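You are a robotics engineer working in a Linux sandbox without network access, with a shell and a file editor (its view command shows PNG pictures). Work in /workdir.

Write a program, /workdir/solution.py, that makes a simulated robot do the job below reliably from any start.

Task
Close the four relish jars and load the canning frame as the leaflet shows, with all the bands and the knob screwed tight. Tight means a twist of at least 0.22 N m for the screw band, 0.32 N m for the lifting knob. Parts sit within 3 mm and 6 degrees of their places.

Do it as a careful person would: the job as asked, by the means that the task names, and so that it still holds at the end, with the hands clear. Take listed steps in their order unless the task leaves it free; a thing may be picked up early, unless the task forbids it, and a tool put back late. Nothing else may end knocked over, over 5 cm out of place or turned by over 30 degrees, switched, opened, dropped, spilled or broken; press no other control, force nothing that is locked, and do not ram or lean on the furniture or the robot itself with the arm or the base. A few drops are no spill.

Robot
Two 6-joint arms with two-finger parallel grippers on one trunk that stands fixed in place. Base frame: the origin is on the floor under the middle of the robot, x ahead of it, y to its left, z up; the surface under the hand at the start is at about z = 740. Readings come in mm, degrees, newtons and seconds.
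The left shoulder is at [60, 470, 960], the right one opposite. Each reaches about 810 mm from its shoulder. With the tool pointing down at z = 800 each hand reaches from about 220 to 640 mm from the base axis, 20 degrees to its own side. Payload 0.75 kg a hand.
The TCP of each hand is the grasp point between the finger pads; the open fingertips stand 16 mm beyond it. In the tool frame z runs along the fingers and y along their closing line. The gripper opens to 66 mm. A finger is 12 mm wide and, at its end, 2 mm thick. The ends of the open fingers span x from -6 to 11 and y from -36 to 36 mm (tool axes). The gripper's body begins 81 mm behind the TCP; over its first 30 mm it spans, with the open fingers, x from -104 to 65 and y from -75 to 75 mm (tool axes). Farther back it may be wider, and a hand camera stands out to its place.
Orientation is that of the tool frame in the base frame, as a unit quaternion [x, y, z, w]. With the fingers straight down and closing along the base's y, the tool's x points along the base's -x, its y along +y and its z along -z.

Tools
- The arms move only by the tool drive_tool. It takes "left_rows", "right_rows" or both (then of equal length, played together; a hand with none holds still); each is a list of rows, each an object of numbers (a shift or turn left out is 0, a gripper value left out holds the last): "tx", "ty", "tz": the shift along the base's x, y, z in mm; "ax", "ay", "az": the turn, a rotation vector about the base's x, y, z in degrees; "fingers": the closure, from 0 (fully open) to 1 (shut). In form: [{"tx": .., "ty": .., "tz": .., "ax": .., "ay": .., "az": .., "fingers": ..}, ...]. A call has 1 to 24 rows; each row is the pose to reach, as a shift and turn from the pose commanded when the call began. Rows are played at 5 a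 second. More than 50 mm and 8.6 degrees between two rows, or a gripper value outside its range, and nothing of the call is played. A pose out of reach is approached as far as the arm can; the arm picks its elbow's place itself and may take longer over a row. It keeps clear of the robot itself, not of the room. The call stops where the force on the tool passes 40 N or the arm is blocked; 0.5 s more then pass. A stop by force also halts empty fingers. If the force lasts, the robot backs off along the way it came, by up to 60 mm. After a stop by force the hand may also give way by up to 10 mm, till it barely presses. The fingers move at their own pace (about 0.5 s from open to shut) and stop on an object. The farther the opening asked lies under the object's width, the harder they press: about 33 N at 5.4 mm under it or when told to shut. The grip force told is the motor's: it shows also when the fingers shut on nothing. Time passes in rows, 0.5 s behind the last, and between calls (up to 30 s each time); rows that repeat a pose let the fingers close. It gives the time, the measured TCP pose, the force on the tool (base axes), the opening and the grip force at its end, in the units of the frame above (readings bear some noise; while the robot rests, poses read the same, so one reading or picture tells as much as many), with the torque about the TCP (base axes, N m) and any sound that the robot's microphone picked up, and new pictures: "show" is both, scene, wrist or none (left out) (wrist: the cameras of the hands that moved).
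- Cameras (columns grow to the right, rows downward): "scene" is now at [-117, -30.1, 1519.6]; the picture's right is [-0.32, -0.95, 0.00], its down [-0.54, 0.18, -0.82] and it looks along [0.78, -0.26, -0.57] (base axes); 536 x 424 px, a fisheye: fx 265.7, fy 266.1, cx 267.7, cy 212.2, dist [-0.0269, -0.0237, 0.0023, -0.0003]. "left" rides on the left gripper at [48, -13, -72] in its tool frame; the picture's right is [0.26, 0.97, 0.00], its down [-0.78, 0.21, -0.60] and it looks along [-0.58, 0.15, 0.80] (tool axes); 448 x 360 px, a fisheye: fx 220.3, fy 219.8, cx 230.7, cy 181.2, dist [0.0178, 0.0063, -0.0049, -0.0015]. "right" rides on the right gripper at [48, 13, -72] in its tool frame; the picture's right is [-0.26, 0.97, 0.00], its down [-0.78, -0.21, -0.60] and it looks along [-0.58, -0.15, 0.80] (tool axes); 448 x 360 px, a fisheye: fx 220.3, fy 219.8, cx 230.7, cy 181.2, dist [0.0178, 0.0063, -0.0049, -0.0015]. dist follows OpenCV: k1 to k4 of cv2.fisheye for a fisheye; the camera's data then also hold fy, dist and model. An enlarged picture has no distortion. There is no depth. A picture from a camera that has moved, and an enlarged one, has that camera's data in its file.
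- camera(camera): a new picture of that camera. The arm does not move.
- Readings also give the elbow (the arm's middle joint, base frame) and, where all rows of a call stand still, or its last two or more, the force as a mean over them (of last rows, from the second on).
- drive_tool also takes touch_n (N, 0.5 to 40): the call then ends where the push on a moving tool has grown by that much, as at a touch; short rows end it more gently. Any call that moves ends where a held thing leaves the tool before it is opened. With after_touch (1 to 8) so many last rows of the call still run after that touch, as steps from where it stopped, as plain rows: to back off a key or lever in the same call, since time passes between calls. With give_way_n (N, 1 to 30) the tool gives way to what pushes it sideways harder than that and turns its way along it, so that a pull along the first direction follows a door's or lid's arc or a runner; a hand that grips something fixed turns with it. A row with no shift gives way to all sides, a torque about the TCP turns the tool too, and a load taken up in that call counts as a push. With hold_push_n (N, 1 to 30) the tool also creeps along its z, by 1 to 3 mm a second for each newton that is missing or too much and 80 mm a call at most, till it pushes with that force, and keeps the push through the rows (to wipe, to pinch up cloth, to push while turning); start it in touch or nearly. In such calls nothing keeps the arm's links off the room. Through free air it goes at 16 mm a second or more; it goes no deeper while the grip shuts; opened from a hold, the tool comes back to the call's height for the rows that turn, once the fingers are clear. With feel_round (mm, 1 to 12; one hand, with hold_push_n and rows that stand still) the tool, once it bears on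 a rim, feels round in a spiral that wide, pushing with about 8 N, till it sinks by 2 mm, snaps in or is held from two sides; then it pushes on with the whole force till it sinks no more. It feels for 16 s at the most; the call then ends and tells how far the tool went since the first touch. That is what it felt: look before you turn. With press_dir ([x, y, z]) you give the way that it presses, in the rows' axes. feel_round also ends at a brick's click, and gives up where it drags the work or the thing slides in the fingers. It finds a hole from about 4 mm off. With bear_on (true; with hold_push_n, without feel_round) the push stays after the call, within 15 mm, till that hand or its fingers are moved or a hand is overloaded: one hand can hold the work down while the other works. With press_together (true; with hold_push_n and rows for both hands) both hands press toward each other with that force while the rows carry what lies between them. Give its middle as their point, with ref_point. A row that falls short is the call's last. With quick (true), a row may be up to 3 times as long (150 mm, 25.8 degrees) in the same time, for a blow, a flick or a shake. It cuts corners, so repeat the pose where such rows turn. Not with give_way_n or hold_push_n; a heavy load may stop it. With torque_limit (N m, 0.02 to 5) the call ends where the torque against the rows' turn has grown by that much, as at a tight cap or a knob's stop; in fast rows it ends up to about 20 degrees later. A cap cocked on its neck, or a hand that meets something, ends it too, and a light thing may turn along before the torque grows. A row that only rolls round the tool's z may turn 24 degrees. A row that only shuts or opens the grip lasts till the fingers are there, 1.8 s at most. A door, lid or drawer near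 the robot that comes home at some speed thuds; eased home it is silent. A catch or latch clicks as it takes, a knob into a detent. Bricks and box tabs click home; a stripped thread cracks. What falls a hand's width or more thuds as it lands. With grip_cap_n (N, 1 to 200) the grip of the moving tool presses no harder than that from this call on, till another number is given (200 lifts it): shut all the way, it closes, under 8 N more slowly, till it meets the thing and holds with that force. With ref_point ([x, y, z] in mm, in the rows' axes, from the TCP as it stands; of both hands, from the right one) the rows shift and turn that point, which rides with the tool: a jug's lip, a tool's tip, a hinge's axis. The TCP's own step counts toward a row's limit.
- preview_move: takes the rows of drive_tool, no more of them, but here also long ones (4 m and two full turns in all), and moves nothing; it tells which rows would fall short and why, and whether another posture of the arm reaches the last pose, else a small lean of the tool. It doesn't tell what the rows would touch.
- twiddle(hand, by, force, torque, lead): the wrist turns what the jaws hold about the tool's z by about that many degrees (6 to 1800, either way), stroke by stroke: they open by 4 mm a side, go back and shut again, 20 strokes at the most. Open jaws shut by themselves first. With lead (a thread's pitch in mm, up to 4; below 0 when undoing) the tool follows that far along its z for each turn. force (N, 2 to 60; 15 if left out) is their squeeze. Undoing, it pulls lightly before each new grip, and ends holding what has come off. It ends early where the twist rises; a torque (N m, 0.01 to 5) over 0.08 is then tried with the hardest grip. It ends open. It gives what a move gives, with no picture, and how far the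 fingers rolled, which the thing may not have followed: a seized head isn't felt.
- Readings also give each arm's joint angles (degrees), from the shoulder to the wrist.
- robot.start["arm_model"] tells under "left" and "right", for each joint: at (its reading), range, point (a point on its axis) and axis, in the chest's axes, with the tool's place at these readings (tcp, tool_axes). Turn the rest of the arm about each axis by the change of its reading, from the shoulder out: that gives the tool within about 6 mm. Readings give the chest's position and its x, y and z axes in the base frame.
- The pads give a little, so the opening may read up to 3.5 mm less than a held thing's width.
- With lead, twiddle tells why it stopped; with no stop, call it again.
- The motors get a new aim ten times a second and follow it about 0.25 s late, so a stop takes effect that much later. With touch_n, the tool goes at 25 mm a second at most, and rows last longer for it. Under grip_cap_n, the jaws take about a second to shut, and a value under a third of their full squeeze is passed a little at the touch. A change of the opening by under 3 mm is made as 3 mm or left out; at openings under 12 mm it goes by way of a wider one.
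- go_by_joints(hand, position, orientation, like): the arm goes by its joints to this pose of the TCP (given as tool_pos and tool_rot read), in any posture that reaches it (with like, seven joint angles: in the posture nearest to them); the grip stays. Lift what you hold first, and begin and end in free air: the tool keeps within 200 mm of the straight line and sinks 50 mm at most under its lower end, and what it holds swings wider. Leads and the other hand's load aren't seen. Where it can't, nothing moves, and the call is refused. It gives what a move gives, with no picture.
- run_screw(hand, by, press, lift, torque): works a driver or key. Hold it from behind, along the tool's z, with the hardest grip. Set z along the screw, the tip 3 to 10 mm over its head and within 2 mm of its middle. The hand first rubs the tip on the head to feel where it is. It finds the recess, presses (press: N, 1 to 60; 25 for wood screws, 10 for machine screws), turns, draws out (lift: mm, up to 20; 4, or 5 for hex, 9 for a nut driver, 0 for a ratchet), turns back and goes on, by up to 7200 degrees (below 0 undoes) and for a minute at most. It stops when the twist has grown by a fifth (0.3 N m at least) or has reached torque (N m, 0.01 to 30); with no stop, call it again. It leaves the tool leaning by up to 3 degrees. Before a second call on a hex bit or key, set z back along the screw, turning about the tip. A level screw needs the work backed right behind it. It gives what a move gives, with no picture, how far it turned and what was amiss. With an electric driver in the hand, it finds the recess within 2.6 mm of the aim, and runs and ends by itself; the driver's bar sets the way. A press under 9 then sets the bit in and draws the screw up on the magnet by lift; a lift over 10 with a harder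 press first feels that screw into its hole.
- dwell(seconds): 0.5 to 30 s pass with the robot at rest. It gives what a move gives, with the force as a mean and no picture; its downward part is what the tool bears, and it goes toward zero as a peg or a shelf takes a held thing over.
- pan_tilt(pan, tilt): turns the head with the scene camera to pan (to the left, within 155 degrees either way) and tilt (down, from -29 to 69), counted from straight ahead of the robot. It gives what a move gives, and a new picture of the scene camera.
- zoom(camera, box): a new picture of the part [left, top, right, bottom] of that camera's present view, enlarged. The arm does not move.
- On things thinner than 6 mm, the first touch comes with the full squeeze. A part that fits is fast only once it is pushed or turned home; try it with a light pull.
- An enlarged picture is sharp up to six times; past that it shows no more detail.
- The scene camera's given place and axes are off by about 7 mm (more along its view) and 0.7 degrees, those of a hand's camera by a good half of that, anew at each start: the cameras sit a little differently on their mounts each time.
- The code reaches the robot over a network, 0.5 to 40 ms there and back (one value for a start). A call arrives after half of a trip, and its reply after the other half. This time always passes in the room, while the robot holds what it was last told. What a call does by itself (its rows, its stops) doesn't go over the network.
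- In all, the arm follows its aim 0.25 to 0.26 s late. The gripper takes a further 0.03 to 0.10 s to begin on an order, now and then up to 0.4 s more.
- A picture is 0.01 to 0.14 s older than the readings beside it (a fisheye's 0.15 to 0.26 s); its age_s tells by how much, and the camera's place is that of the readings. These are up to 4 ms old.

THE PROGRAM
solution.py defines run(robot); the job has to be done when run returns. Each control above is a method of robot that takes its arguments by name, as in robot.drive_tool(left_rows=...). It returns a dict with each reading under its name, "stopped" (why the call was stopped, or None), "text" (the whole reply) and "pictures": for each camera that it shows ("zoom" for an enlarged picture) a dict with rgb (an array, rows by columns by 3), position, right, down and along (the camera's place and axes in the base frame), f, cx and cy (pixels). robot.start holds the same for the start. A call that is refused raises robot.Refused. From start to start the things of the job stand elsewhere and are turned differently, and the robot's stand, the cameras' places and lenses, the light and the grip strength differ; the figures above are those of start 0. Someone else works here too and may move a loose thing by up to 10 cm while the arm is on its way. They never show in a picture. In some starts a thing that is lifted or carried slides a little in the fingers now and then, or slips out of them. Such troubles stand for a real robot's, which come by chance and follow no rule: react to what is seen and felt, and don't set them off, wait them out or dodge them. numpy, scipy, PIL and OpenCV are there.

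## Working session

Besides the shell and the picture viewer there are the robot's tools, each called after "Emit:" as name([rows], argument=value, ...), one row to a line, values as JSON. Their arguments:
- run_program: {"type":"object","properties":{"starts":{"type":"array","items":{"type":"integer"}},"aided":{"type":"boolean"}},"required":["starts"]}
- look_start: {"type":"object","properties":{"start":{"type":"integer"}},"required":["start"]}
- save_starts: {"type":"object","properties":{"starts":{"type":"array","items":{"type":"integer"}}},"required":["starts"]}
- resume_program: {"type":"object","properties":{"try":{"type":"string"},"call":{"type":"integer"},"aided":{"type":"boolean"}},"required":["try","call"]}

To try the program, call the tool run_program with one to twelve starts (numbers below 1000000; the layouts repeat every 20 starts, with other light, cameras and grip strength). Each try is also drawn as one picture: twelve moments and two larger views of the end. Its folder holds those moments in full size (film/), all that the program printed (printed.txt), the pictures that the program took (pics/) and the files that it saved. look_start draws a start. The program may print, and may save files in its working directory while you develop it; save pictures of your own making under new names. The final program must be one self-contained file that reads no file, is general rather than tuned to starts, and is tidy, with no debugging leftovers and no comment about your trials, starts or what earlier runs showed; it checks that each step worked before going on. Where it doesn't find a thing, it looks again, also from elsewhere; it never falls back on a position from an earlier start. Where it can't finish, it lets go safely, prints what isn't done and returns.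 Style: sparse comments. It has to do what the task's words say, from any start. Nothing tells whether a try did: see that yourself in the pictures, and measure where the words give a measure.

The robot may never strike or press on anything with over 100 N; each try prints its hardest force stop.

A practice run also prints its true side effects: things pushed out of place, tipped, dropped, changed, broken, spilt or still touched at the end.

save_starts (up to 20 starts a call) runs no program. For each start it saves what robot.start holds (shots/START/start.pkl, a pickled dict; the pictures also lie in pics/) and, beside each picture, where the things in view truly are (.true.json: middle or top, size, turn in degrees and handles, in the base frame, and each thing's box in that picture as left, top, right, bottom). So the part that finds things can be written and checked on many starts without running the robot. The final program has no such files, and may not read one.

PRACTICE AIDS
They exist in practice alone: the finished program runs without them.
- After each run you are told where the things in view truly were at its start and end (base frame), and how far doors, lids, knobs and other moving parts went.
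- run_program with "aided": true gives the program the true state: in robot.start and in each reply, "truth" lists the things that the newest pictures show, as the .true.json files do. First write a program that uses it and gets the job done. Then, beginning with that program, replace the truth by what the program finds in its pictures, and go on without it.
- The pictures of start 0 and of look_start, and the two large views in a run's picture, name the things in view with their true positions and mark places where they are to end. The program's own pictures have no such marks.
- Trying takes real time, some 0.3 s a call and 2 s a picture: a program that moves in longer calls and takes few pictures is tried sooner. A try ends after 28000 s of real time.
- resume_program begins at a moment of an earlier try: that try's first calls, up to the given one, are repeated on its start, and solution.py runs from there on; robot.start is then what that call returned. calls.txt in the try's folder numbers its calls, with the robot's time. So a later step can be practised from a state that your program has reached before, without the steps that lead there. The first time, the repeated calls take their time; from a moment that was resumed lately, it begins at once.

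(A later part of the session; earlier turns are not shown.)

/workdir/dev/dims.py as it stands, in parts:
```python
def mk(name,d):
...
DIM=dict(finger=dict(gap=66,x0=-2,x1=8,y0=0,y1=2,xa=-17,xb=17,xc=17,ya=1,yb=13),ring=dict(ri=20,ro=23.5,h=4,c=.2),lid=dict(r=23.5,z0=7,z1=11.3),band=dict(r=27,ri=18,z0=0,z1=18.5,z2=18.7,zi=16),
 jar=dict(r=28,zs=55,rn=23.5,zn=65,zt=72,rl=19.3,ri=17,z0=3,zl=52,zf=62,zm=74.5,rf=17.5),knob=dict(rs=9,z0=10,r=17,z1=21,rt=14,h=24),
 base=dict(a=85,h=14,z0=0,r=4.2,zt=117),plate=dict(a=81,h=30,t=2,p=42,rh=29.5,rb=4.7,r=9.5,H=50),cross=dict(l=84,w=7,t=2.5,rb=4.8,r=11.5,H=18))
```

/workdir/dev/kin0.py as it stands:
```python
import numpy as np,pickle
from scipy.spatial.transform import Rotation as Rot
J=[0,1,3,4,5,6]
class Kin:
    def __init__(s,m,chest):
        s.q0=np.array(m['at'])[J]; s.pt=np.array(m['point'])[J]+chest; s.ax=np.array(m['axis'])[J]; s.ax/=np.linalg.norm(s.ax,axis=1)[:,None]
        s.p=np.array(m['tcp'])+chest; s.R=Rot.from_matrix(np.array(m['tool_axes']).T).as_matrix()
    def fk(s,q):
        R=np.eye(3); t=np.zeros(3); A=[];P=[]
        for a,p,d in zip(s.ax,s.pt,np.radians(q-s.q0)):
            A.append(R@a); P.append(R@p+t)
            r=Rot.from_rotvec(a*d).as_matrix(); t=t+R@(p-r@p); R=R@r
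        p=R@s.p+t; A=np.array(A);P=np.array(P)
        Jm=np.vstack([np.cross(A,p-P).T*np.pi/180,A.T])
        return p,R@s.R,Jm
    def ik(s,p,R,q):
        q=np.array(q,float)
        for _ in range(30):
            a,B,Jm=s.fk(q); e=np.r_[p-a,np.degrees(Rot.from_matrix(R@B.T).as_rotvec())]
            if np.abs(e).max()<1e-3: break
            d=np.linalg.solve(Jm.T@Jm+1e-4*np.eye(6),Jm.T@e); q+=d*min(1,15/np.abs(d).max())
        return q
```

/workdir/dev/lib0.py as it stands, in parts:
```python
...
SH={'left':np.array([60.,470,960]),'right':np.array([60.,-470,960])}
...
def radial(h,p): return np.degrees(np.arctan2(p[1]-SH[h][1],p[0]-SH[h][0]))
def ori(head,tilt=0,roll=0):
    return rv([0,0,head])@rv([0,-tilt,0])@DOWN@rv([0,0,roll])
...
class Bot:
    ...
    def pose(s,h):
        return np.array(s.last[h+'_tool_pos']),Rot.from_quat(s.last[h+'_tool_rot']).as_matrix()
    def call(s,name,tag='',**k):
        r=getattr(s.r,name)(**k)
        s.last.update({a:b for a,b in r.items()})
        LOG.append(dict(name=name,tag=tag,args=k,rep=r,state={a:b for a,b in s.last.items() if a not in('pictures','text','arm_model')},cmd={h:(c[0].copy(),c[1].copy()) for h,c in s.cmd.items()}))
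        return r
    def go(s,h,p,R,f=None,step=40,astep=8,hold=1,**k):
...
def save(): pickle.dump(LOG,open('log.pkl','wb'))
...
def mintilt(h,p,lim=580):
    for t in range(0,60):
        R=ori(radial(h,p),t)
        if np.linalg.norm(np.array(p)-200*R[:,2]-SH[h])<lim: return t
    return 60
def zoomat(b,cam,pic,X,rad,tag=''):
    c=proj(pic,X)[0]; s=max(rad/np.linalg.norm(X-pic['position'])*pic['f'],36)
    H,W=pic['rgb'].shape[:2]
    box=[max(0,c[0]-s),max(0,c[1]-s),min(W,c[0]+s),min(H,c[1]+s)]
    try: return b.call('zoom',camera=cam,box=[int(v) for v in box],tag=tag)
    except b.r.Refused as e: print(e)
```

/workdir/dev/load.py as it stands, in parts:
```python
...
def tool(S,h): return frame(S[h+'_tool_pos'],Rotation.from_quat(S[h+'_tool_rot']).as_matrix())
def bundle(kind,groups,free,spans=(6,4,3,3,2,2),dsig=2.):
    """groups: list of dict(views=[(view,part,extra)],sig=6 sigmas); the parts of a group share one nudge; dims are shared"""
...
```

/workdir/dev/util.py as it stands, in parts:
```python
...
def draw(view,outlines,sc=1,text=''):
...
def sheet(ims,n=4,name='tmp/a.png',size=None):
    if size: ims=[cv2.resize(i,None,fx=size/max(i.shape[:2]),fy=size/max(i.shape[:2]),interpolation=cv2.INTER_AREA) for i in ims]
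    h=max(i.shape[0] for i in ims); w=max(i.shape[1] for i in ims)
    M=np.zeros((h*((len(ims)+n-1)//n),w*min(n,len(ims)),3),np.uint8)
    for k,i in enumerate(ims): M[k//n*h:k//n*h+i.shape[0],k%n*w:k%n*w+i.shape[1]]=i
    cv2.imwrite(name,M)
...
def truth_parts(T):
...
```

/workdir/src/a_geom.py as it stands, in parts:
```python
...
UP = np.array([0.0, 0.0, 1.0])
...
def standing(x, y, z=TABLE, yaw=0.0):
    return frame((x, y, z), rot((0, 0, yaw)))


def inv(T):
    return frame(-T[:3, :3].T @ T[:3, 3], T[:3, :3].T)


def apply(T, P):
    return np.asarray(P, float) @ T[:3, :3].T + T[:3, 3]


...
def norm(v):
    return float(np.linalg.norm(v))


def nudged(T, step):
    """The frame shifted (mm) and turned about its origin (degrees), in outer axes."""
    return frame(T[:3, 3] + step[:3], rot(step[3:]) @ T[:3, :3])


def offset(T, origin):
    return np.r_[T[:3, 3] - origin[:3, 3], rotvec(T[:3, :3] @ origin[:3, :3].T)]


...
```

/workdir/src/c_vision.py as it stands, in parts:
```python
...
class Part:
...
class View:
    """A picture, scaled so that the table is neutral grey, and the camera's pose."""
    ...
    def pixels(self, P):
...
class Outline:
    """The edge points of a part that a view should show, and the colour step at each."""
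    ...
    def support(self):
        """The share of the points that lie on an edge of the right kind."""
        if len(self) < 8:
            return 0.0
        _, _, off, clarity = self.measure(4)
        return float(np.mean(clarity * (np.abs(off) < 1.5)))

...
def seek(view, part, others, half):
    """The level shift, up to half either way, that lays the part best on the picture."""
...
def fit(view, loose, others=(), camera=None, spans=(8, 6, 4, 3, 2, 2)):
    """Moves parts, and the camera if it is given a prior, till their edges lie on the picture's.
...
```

View /workdir/tmp/a.png

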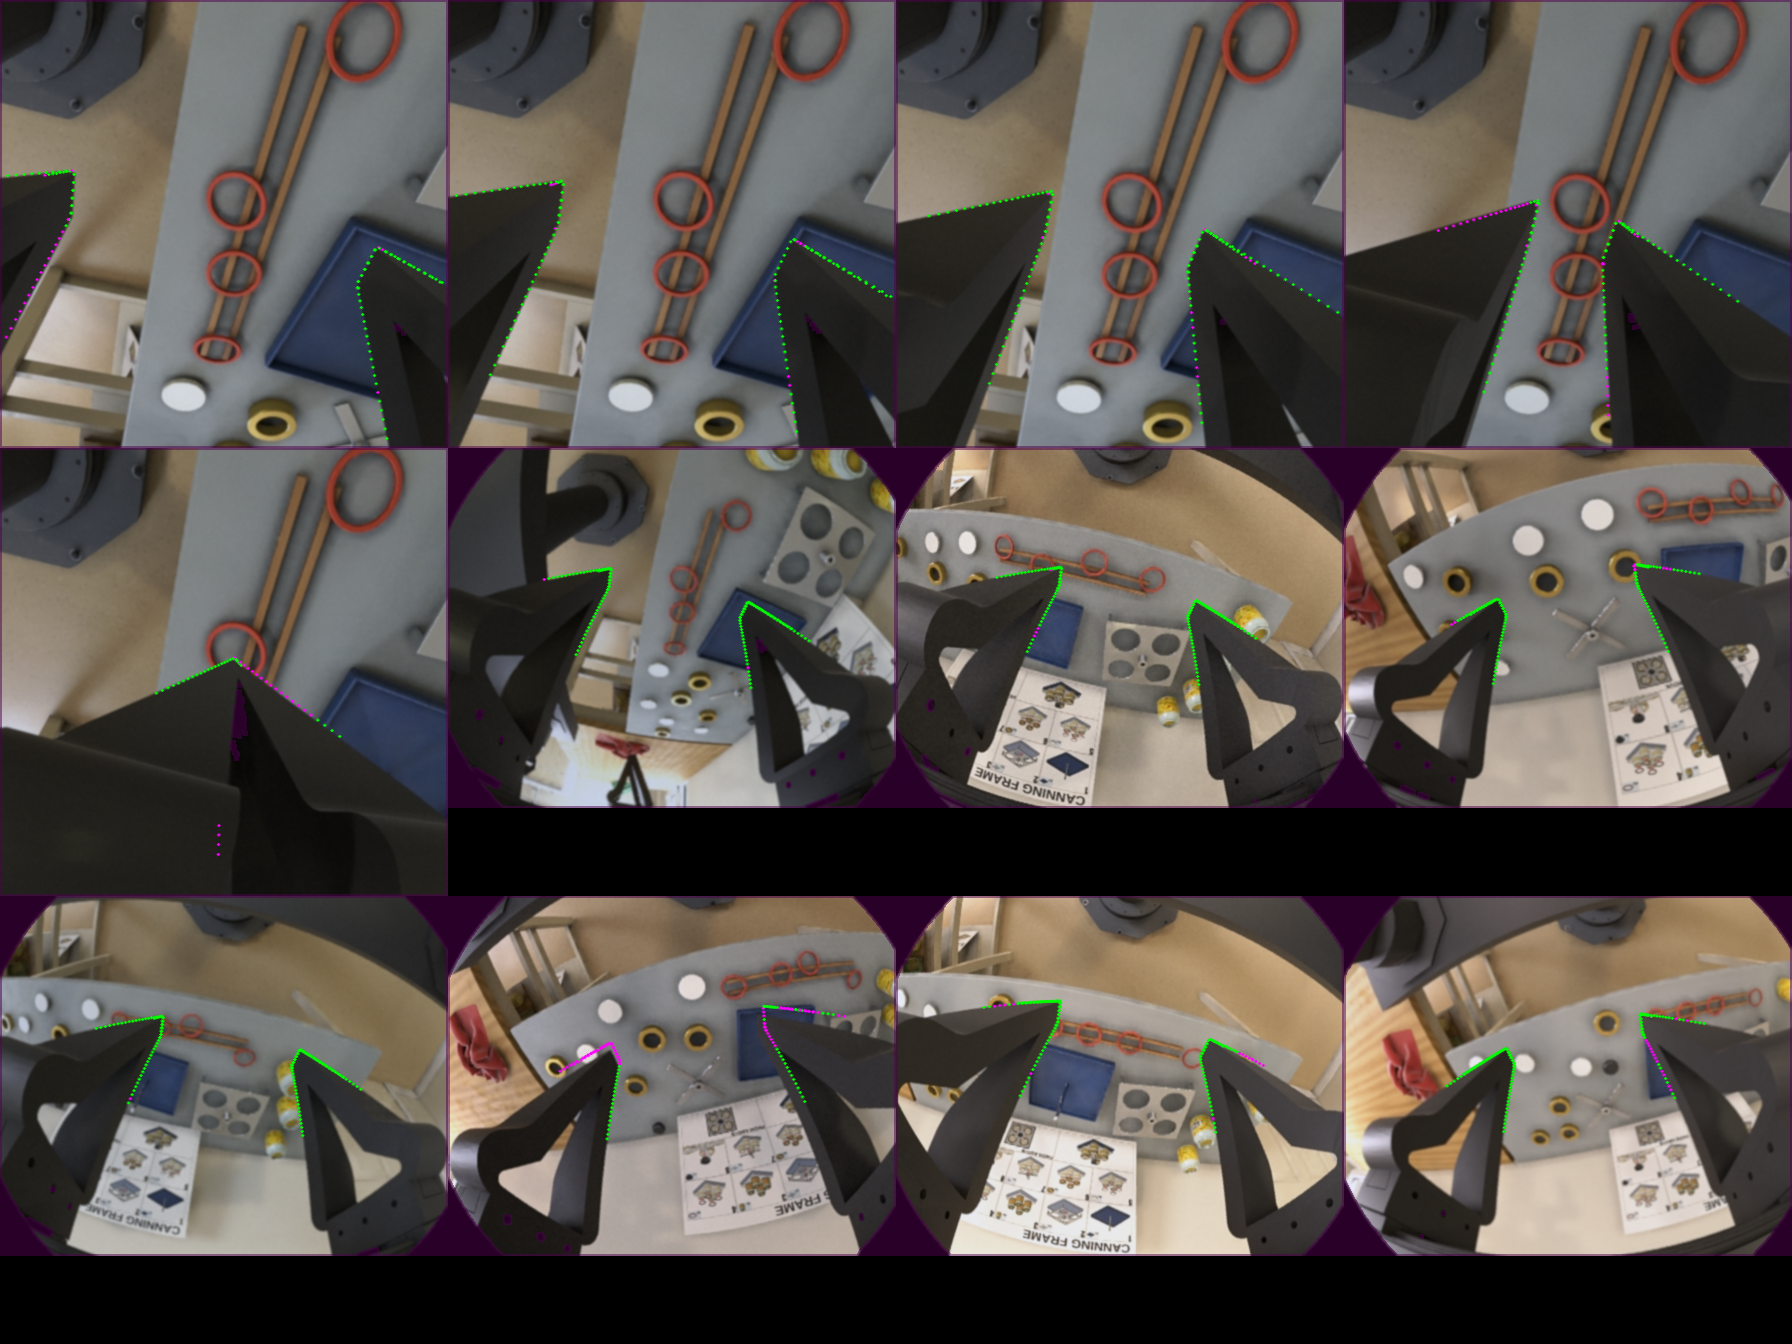

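```bash
cd /workdir; cat >> dev/load.py <<'E'
DIM['finger'].update(x0=-2,x1=8.5,y0=0,y1=0.1,xa=-13.5,xb=19.1,xc=16.2,ya=2.9,yb=13.9)
def mask_fingers(view,T,gap):
    for s in (1,-1):
        pts=[(-3,-1,17),(9.5,-1,17),(9.5,2.5,17),(-3,2.5,17),(-28,2,-55),(29,2,-45),(27,25,-45),(-28,25,-55)]
        P=np.array(pts,float); P[:,1]=s*(P[:,1]+gap/2)
        t=np.linspace(0,1,8)[:,None,None,None]
        uv=view.pixels(apply(T,(P[:,None]*t+P[None]*(1-t)).reshape(-1,3)))
        cv2.fillConvexPoly(view.clear,cv2.convexHull(np.clip(uv,-3000,3000).astype(np.int32)),0)
E
cat > tmp/d3.py <<'E'
exec(open('dev/load.py').read())
L=pickle.load(open('runs/005_start1/log.pkl','rb'))
M=[];ims=[];G={}
for i,l in enumerate(L):
    if l['name']!='camera' and l['name']!='zoom': continue
    h=l['args']['camera']
    if h=='scene': continue
    pic=list(l['rep']['pictures'].values())[0]
    v=View(pic,(120,120,112)); T=tool(l['state'],h); mask_fingers(v,T,66); T0=v.pose.copy()
    parts=truth_parts(l['rep']['truth'])
    if l['name']=='camera':
        M.append((h,inv(T)@v.pose))
        v.pose=nudged(v.pose,np.array([-4.5,3,2,-2.8,-1.3,.5]) if h=='left' else np.array([0,1,-2,.8,-1.2,-.3]))
        use=[p for p in parts if p.tilt==0 and norm(p.at-v.eye)<330]
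        o,sp=fit(v,{p:(p.pose.copy(),[.3,.3,.1,.1,.1,.3]) for p in use},parts,camera=(v.pose.copy(),[5,5,5,2,2,2]),spans=(10,8,6,4,3,2,2))
        last=v.pose.copy()
        Tt=v.pose@inv(T0)@T
        print(i,h,np.array(l['state'][h+'_joint angles'])[[0,1,3,4,5,6]],'tool err',offset(Tt,T),'sd',sp[-1][[0,2,3]],len(use))
        ims.append(draw(v,o.values(),text=str(i)))
        for p in use:
            if norm(p.at-v.eye)<230 and o[p].support()>.5: G.setdefault(p.kind,[]).append(dict(views=[(v,p,{})],sig=[1,1,1,.3,.3,.3],others=[q for q in parts if q is not p]))
    else:
        kind={'post':'base'}.get(l['tag'],l['tag']); v.pose=last
        if kind=='knob':
            p=Part('knob',standing(752,-400)); p.pose[:3,3]+=seek(v,p,[],40)[0]
        else: p=min([p for p in parts if p.kind==kind],key=lambda p:norm(v.pixels(p.at+UP*p.shape.height*.7)-v.size/2))
        if i!=28: G.setdefault(kind,[]).append(dict(views=[(v,p,{})],sig=[2,2,.5,.3,.3,.5]))
for h in('left','right'):
    m=np.array([offset(T,[t for a,t in M if a==h][0]) for a,T in M if a==h]); print(h,m.std(0),np.mean([T for a,T in M if a==h],0).round(4).tolist())
sheet(ims[::2],4)
free=dict(ring=['ri','ro','c'],lid=['r','z0','z1'],band=['r','ri','z0','z1','z2','zi'],jar=['r','zs','rn','zt','ri','z0','zl','zf','zm','rf'],knob=['rs','z0','r','z1','rt','h'],base=['a','h','z0','r','zt'],plate=['a','h','t','p','rh','rb','r'],cross=['l','w','t','rb','r'])
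ims=[]
for k in free:
    for it in range(2): bundle(k,G[k],free[k],spans=(14,10,6,4,3,2) if it==0 else (4,3,2,2))
    ims+=[draw(v,[Outline(v,p)]) for g in G[k] for v,p,_ in g['views'] if v.dist is None]
sheet(ims,5,'tmp/b.png',400)
E
python3 tmp/d3.py
```

```text
21 left [30.2 50.1 47.   1.3 63.6 -1. ] tool err [-2.42  1.77  4.53 -2.34 -1.56 -0.44] sd [0.58 0.4  0.11] 7
24 left [30.2 54.8 47.   1.4 60.6 -1.3] tool err [-2.04  2.    4.72 -2.56 -1.53 -0.34] sd [0.51 0.3  0.11] 7
27 left [35.  38.1 92.9  3.2 25.9 -4.1] tool err [-0.57  3.3   4.5  -2.07 -1.44  0.73] sd [0.32 0.33 0.1 ] 7
30 left [28.1 25.2 88.   1.2 69.3 -1.3] tool err [-1.95 -0.67  3.1  -2.89 -1.06 -0.22] sd [0.53 0.4  0.12] 4
33 left [28.  27.3 90.8  1.2 61.9 -1.3] tool err [-1.63 -0.28  3.21 -2.83 -1.16 -0.08] sd [0.44 0.32 0.11] 4
36 left [ 27.2  17.7 109.7   1.4  54.4  -1.9] tool err [-2.81 -0.31  3.82 -2.22 -1.14  0.08] sd [0.72 0.61 0.22] 3
39 left [ 27.5  17.3 122.6   2.5  30.9  -3. ] tool err [-3.38  3.08  5.35 -1.84 -1.24  0.32] sd [0.58 0.65 0.24] 3
42 left [ 39.3  21.2 102.2   1.4  56.8  -1.3] tool err [-3.88 -2.9   4.09 -2.46 -0.82  0.45] sd [0.73 0.99 0.27] 3
44 left [54.4 57.3 48.   1.4 61.4 -1. ] tool err [-1.52  0.12  6.54 -2.9   0.61 -0.3 ] sd [0.47 0.53 0.15] 6
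47 left [47.1 53.1 46.8  1.7 49.6 -1.6] tool err [-0.12  2.78  5.88 -2.34 -0.23 -0.4 ] sd [0.62 0.67 0.17] 7
50 left [46.5 53.1 46.8  1.8 40.9 -1.6] tool err [-0.43  4.98  4.88 -2.56 -0.77 -0.1 ] sd [0.86 0.78 0.2 ] 6
55 right [36.8 23.7 98.7  0.8 57.9 -0.3] tool err [ 2.25  4.69 -1.87  1.15 -1.41 -1.32] sd [0.48 0.5  0.12] 7
57 right [ 36.8  30.4 100.2   0.9  49.2  -0.5] tool err [ 1.83  4.73 -1.57  1.12 -1.13 -1.29] sd [0.29 0.35 0.09] 7
60 right [ 36.1  23.  121.1   1.1  37.1  -1.6] tool err [ 1.65  3.45 -1.37  1.51 -1.12 -0.84] sd [0.43 0.57 0.16] 6
63 right [28.6 40.6 77.1  0.5 62.5 -0.7] tool err [ 2.08  2.9  -2.47  0.65 -1.37 -1.42] sd [0.47 0.4  0.09] 9
66 right [21.  51.7 48.9  0.5 68.8 -0.4] tool err [ 0.85  1.88 -1.27  0.49 -2.79 -1.42] sd [0.89 0.45 0.2 ] 9
69 right [21.  57.1 48.6  0.6 65.4 -0.5] tool err [ 1.67  0.79 -1.49  1.02 -2.26 -0.92] sd [0.58 0.33 0.23] 10
72 right [ 9.6 57.2 48.6  0.7 55.4 -0.8] tool err [ 2.46 -2.74 -0.67  0.97 -2.17 -0.94] sd [1.93 1.64 0.56] 10
75 right [ 9.6 59.6 48.5  0.8 54.3 -0.8] tool err [ 1.76 -2.36 -0.05  0.49 -2.82 -1.2 ] sd [1.83 1.47 0.52] 10
78 right [17.3 51.7 47.   0.7 84.  -0.3] tool err [-0.81  0.38 -2.75  0.36 -3.34 -1.47] sd [1.07 0.36 0.14] 10
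80 right [37.5 47.9 47.8  0.7 72.6 -0.2] tool err [ 3.04  4.59 -0.52  1.4  -1.07 -1.43] sd [0.75 0.51 0.13] 6
left [0.29 0.12 0.25 0.04 0.03 0.04] [[0.2558, -0.7749, -0.578, 47.7463], [0.9667, 0.2051, 0.1529, -13.0051], [0.0, -0.5978, 0.8016, -72.978], [0.0, 0.0, 0.0, 1.0]]
right [0.15 0.18 0.13 0.04 0.06 0.02] [[-0.2565, -0.7752, -0.5773, 48.0592], [0.9665, -0.205, -0.1542, 12.8274], [0.0012, -0.5975, 0.8019, -72.5763], [0.0, 0.0, 0.0, 1.0]]
ring {'ri': (19.66, 0.09), 'ro': (23.65, 0.1), 'c': (0.84, 0.11)} rms 0.22
ring {'ri': (19.66, 0.09), 'ro': (23.65, 0.1), 'c': (0.84, 0.11)} rms 0.21
lid {'r': (23.35, 0.12), 'z0': (7.87, 0.52), 'z1': (11.99, 0.83)} rms 0.23
lid {'r': (23.31, 0.12), 'z0': (8.14, 0.52), 'z1': (12.35, 0.73)} rms 0.19
band {'r': (26.78, 0.12), 'ri': (17.83, 0.08), 'z0': (0.99, 0.67), 'z1': (18.02, 0.53), 'z2': (18.3, 0.53), 'zi': (18.29, 0.53)} rms 0.19
band {'r': (26.75, 0.12), 'ri': (17.82, 0.08), 'z0': (1.16, 0.67), 'z1': (18.07, 0.53), 'z2': (18.32, 0.53), 'zi': (18.32, 0.53)} rms 0.18
jar {'r': (28.24, 0.08), 'zs': (54.29, 0.39), 'rn': (23.72, 0.08), 'zt': (71.23, 0.34), 'ri': (17.04, 0.05), 'z0': (4.12, 0.48), 'zl': (52.48, 0.38), 'zf': (66.29, 0.34), 'zm': (74.29, 0.32), 'rf': (16.56, 0.07)} rms 0.25
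jar {'r': (28.24, 0.08), 'zs': (54.26, 0.39), 'rn': (23.72, 0.08), 'zt': (71.22, 0.33), 'ri': (17.07, 0.05), 'z0': (4.27, 0.48), 'zl': (52.52, 0.38), 'zf': (66.27, 0.34), 'zm': (74.24, 0.32), 'rf': (16.57, 0.07)} rms 0.24
knob {'rs': (9.49, 0.13), 'z0': (11.96, 0.2), 'r': (18.11, 0.1), 'z1': (19.64, 0.22), 'rt': (14.78, 0.16), 'h': (23.92, 0.18)} rms 0.27
knob {'rs': (9.59, 0.15), 'z0': (12.07, 0.2), 'r': (18.24, 0.09), 'z1': (19.37, 0.22), 'rt': (14.78, 0.16), 'h': (23.81, 0.19)} rms 0.27
base {'a': (85.55, 0.36), 'h': (14.28, 0.74), 'z0': (0.67, 1.94), 'r': (4.08, 0.06), 'zt': (114.96, 0.45)} rms 0.26
base {'a': (85.64, 0.36), 'h': (14.24, 0.74), 'z0': (1.17, 1.94), 'r': (4.1, 0.06), 'zt': (114.79, 0.45)} rms 0.24
plate {'a': (80.82, 0.27), 'h': (29.88, 0.34), 't': (0.01, 0.2), 'p': (41.06, 0.13), 'rh': (28.77, 0.11), 'rb': (4.62, 0.07), 'r': (9.81, 0.07)} rms 0.26
plate {'a': (81.19, 0.46), 'h': (29.95, 0.37), 't': (0.09, 0.32), 'p': (41.05, 0.17), 'rh': (28.72, 0.16), 'rb': (4.58, 0.06), 'r': (9.86, 0.06)} rms 0.24
cross {'l': (84.37, 0.49), 'w': (7.98, 0.37), 't': (1.2, 0.6), 'rb': (5.28, 0.15), 'r': (11.18, 0.11)} rms 0.31
cross {'l': (84.1, 0.17), 'w': (8.01, 0.03), 't': (0.15, 0.1), 'rb': (5.55, 0.09), 'r': (10.76, 0.12)} rms 0.27
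```

View /workdir/tmp/b.png

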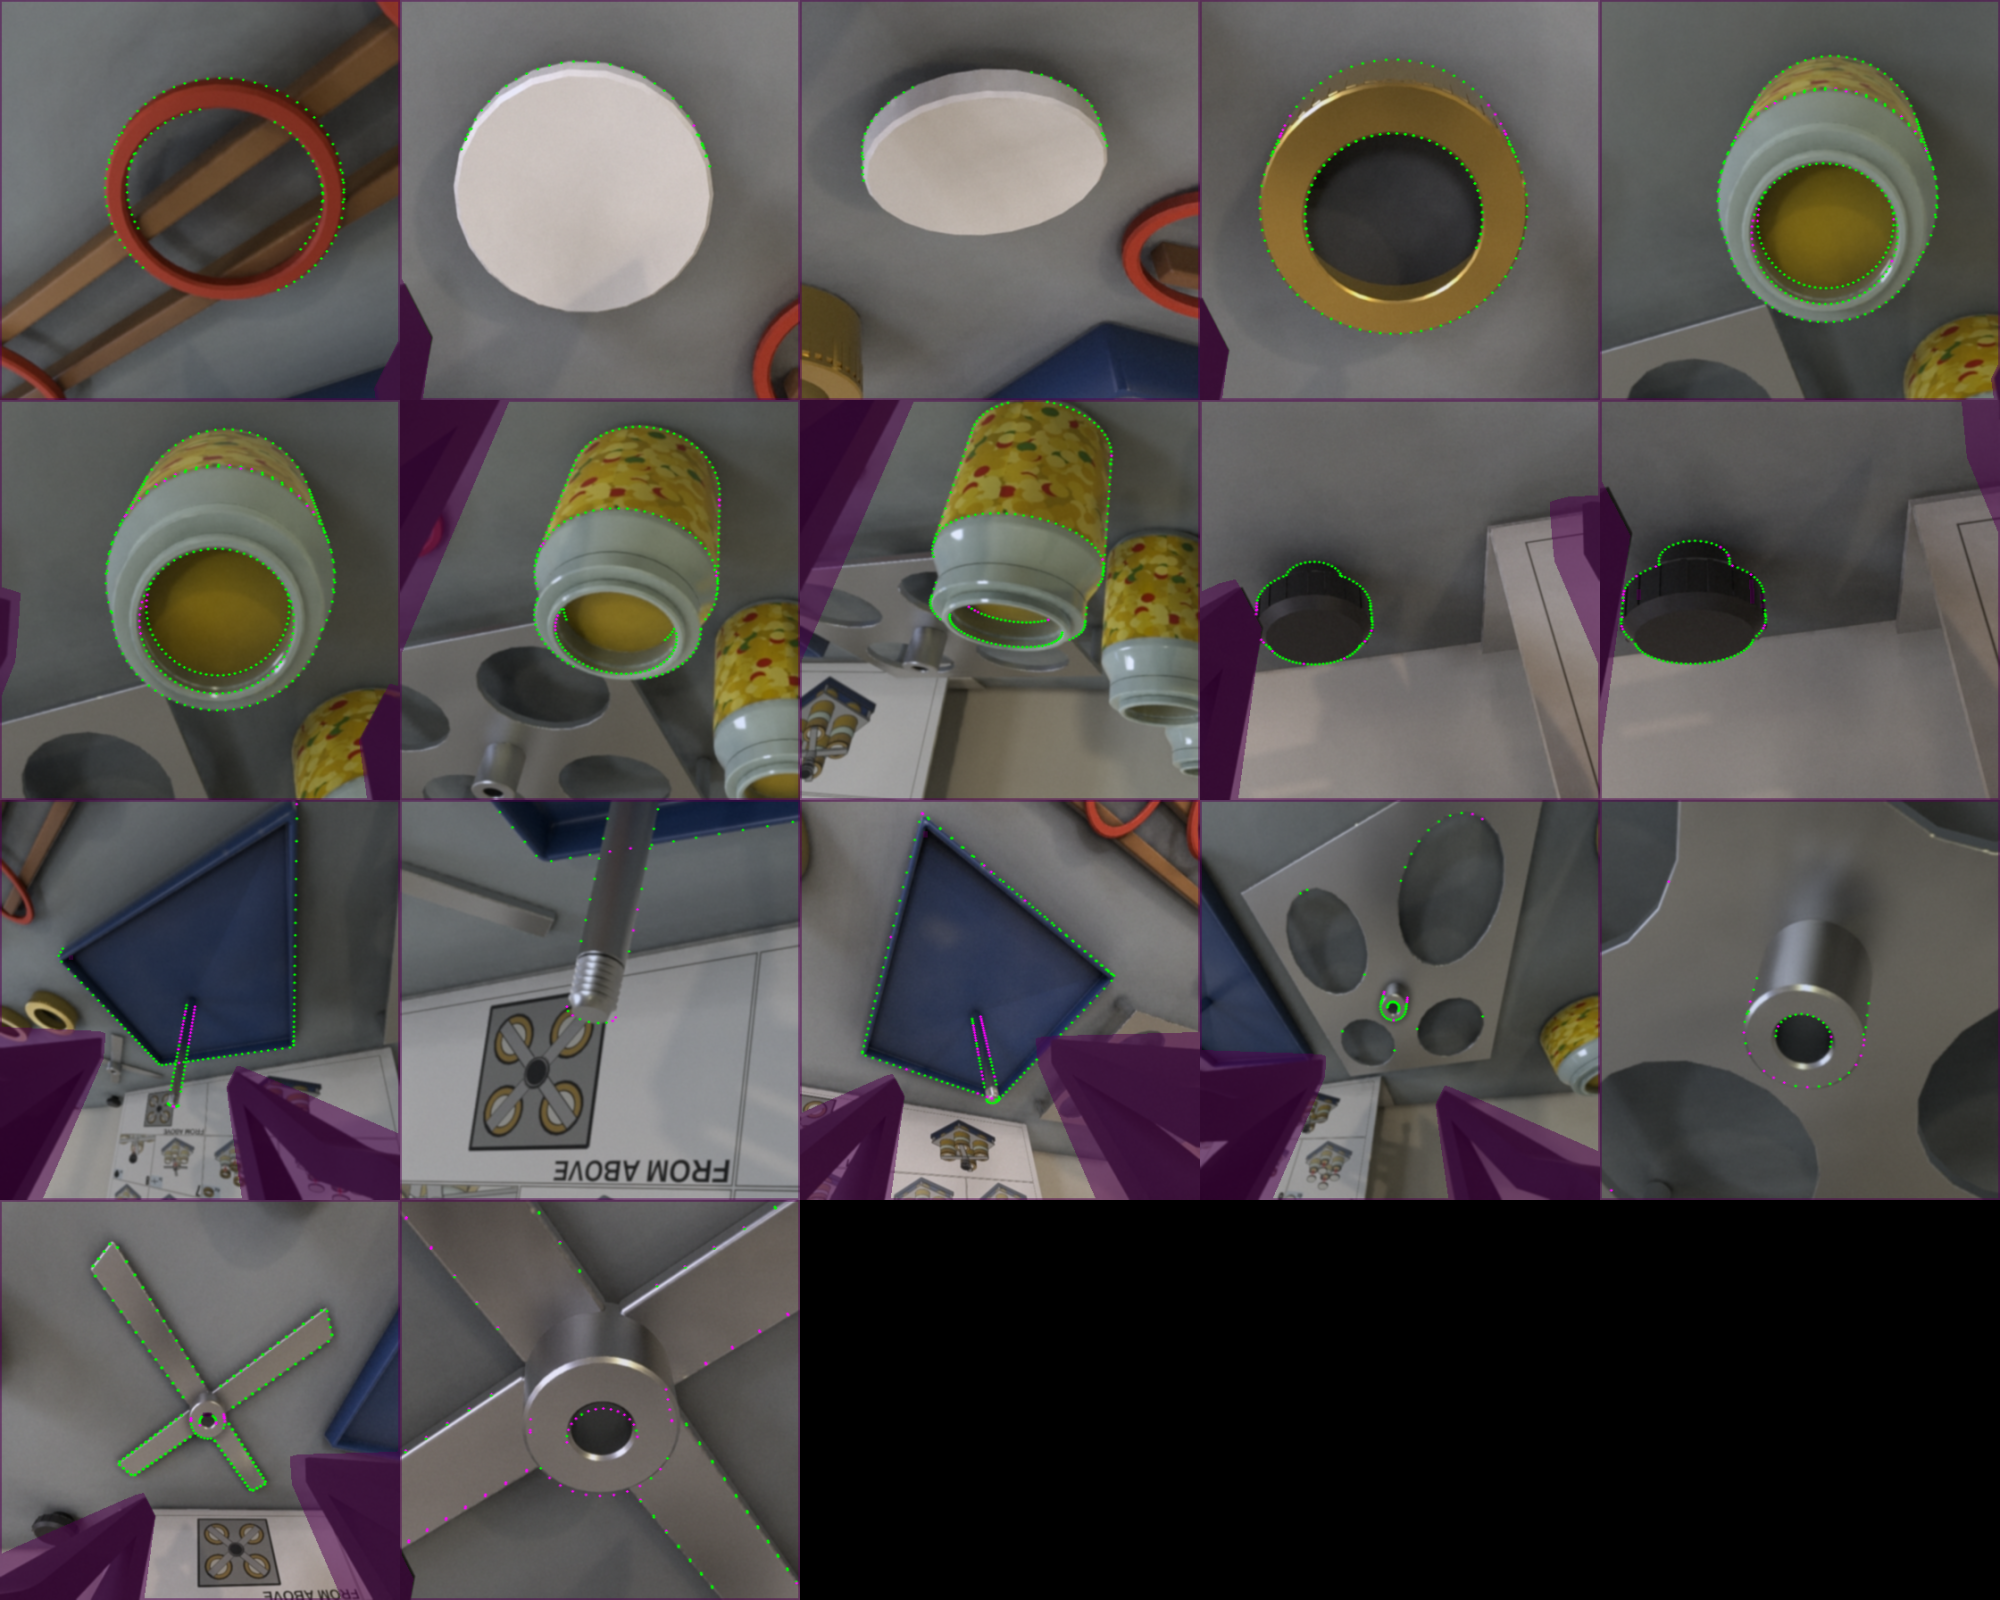

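```bash
cd /workdir
cat >> dev/load.py <<'E'
DIM['ring'].update(ri=19.7,ro=23.6,c=.4); DIM['lid'].update(r=23.4,z0=8,z1=11.5); DIM['band'].update(r=26.8,ri=17.85,z0=.2,z1=18.4,z2=18.6,zi=16.5)
DIM['jar'].update(r=28.2,zs=54.3,rn=23.7,zt=71.4,ri=17.05,z0=4,zl=52.5,zf=66.2,zm=74.4,rf=16.9)
DIM['knob'].update(rs=9.5,z0=12,r=18.2,z1=19.5,rt=14.8,h=24); DIM['base'].update(r=4.1,zt=116); DIM['plate'].update(p=41,rh=28.8,rb=4.6,r=9.9,t=1.5); DIM['cross'].update(l=84.2,w=8,t=1.5,r=11)
SHAPES={k:mk(k,d) for k,d in DIM.items()}
E
cat > tmp/d4.py <<'E'
exec(open('dev/load.py').read())
L=pickle.load(open('runs/007_start1/log.pkl','rb'))
parts=None
for i,l in enumerate(L):
    if not l['tag'].startswith('d'): continue
    h='right'; v=View(l['rep']['pictures'][h],(120,120,112)); T=tool(l['state'],h); mask_fingers(v,T,66); T0=v.pose.copy()
    v.pose=nudged(v.pose,np.array([3,5,0,1.4,-1.1,-1.3]))
    first=parts is None
    if first: parts=truth_parts(l['rep']['truth'])
    use=[p for p in parts if p.tilt==0 and norm(p.at-v.eye)<330]
    s=[.3,.3,.1,.1,.1,.3] if first else [.001]*6
    o,sp=fit(v,{p:(p.pose.copy(),s) for p in use},parts,camera=(v.pose.copy(),[5,5,5,2,2,2]),spans=(10,8,6,4,3,2,2))
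    Tt=v.pose@inv(T0)@T
    print(l['tag'],'tool err',offset(Tt,T),'cam',offset(v.pose,T0)[:3])
E
python3 tmp/d4.py
```

```text
d0 tool err [ 2.64  4.28 -0.01  1.36 -1.4  -1.43] cam [ 0.56  4.42 -2.13]
d0 tool err [ 2.58  4.6   0.05  1.28 -1.42 -1.47] cam [ 0.45  4.87 -2.06]
d0.5 tool err [ 2.43  4.46 -0.23  1.36 -1.36 -1.46] cam [ 0.34  4.6  -2.31]
d1 tool err [ 2.62  4.81 -0.33  1.29 -1.32 -1.48] cam [ 0.52  5.02 -2.34]
d1.5 tool err [ 2.23  5.15 -0.25  1.28 -1.4  -1.52] cam [ 0.04  5.36 -2.29]
d2 tool err [ 2.09  5.18 -0.46  1.31 -1.38 -1.52] cam [-0.12  5.34 -2.5 ]
d2.5 tool err [ 1.76  5.62 -0.7   1.21 -1.41 -1.53] cam [-0.5   5.85 -2.7 ]
d3 tool err [ 2.04  5.33 -0.62  1.14 -1.39 -1.56] cam [-0.21  5.66 -2.56]
d3 tool err [ 1.91  5.58 -0.48  1.15 -1.37 -1.58] cam [-0.33  5.92 -2.4 ]
d3 tool err [ 1.92  5.54 -0.55  1.17 -1.38 -1.58] cam [-0.34  5.85 -2.5 ]
d2.5 tool err [ 2.17  5.33 -0.43  1.29 -1.34 -1.57] cam [-0.03  5.52 -2.4 ]
d2 tool err [ 2.11  5.54 -0.34  1.16 -1.39 -1.56] cam [-0.13  5.87 -2.3 ]
d1.5 tool err [ 2.4   5.42 -0.41  1.2  -1.4  -1.55] cam [ 0.18  5.72 -2.4 ]
d1 tool err [ 2.36  5.05 -0.33  1.2  -1.38 -1.54] cam [ 0.17  5.35 -2.3 ]
d0.5 tool err [ 2.57  4.99 -0.19  1.21 -1.35 -1.51] cam [ 0.43  5.27 -2.14]
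d0 tool err [ 2.43  4.93 -0.37  1.17 -1.4  -1.46] cam [ 0.29  5.22 -2.36]
d-0.5 tool err [ 2.64  4.4  -0.2   1.27 -1.39 -1.47] cam [ 0.52  4.61 -2.23]
d-1 tool err [ 2.71  4.13 -0.45  1.33 -1.37 -1.44] cam [ 0.63  4.25 -2.49]
d-1.5 tool err [ 3.13  4.11 -0.37  1.44 -1.35 -1.37] cam [ 1.12  4.08 -2.46]
d-2 tool err [ 3.4   3.67 -0.21  1.52 -1.41 -1.36] cam [ 1.37  3.6  -2.43]
d-2.5 tool err [ 3.14  4.01 -0.45  1.47 -1.46 -1.38] cam [ 1.05  4.02 -2.7 ]
d-3 tool err [ 2.95  4.28 -0.24  1.35 -1.49 -1.38] cam [ 0.85  4.45 -2.46]
d-3 tool err [ 3.    4.32 -0.2   1.35 -1.48 -1.39] cam [ 0.91  4.5  -2.42]
d-2.5 tool err [ 3.01  3.97 -0.38  1.44 -1.48 -1.37] cam [ 0.91  4.03 -2.65]
d-2 tool err [ 3.23  3.42 -0.63  1.57 -1.37 -1.31] cam [ 1.26  3.25 -2.82]
d-1.5 tool err [ 3.15  4.01 -0.19  1.45 -1.4  -1.39] cam [ 1.12  4.05 -2.36]
d-1 tool err [ 2.91  4.06 -0.24  1.42 -1.42 -1.38] cam [ 0.83  4.12 -2.43]
d-0.5 tool err [ 2.8   4.42 -0.34  1.33 -1.41 -1.41] cam [ 0.71  4.58 -2.47]
d0 tool err [ 2.73  4.56 -0.2   1.33 -1.42 -1.44] cam [ 0.6   4.73 -2.33]
d0.5 tool err [ 2.6   4.47 -0.29  1.37 -1.35 -1.44] cam [ 0.53  4.58 -2.37]
d1 tool err [ 2.58  4.59 -0.17  1.36 -1.31 -1.46] cam [ 0.52  4.7  -2.18]
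d1.2 tool err [ 2.28  4.9  -0.26  1.33 -1.35 -1.5 ] cam [ 0.15  5.08 -2.3 ]
d1.4 tool err [ 2.2   5.   -0.24  1.32 -1.43 -1.52] cam [-0.02  5.19 -2.36]
d1.6 tool err [ 1.9   4.72 -0.47  1.29 -1.37 -1.53] cam [-0.26  4.93 -2.48]
d1.8 tool err [ 2.33  4.9  -0.32  1.33 -1.38 -1.54] cam [ 0.12  5.09 -2.38]
d2 tool err [ 1.99  5.   -0.32  1.36 -1.41 -1.52] cam [-0.24  5.13 -2.42]
```

```bash
cd /workdir
cat > dev/e4.py <<'E'
def run(robot):
    b=Bot(robot); np.set_printoptions(precision=2,suppress=True,linewidth=200)
    K={h:Kin(robot.start['arm_model'][h],np.array(robot.start['chest position'])) for h in SH}
    rng=np.random.default_rng(int(robot.start['left_tool_pos'][0]*10))
    def Q(h): return np.array(b.last[h+'_joint angles'])[J]
    def gj(h,p,R):
        r=b.call('go_by_joints',hand=h,position=[float(v) for v in p],orientation=[float(v) for v in Rot.from_matrix(R).as_quat()])
        b.cmd[h]=(np.array(p,float),R)
    home={'left':[200,700,1050],'right':[200,-700,1050]}
    for h in SH: gj(h,home[h],ori(radial(h,home[h])))
    r=b.call('pan_tilt',pan=0,tilt=50,tag='scene'); pic=r['pictures']['scene']
    for y in (420,140,-140,-420): zoomat(b,'scene',pic,np.array([520,y,750]),230,'tile')
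    for h in SH:
        for f in (0,.4,.75,0):
            b.go(h,*b.cmd[h],f=f,hold=5)
            if f or True: b.call('zoom',camera=h,box=[140,60,320,240],tag='fing')
        s=1 if h=='left' else -1
        b.go(h,[400,s*400,1000],ori(radial(h,[400,s*400])))
        for k in range(9 if h=='left' else 5):
            r=rng.uniform(380,670); az=-s*rng.uniform(10,48); z=rng.uniform(905,950)
            p=SH[h]*[1,1,0]+[r*np.cos(np.radians(az)),r*np.sin(np.radians(az)),z]
            t=mintilt(h,p,575); roll=rng.uniform(-100,100) if t<5 else 0
            b.go(h,p,ori(az,t,roll),hold=3)
            b.call('camera',camera=h,tag='cal')
            q0=K[h].ik(*b.cmd[h],Q(h)); sg=rng.choice([-1,1],6)*np.array([1.5,3,2,2,2,2.])
            sg[1]=-3
            for d in (1,0):
                p,R,_=K[h].fk(q0+d*sg); b.go(h,p,R,hold=3,step=25)
        if h=='left':
            p=[480,200,930]
            for roll in (-120,-60,0,60,120):
                b.go(h,p,ori(radial(h,p),0,roll),hold=3); b.call('camera',camera=h,tag='roll')
        b.go(h,[400,s*400,1000],ori(radial(h,[400,s*400]))); gj(h,home[h],ori(radial(h,home[h])))
    save()
E
cat dev/lib0.py dev/kin0.py dev/e4.py > solution.py
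```

```text
(no output)
```

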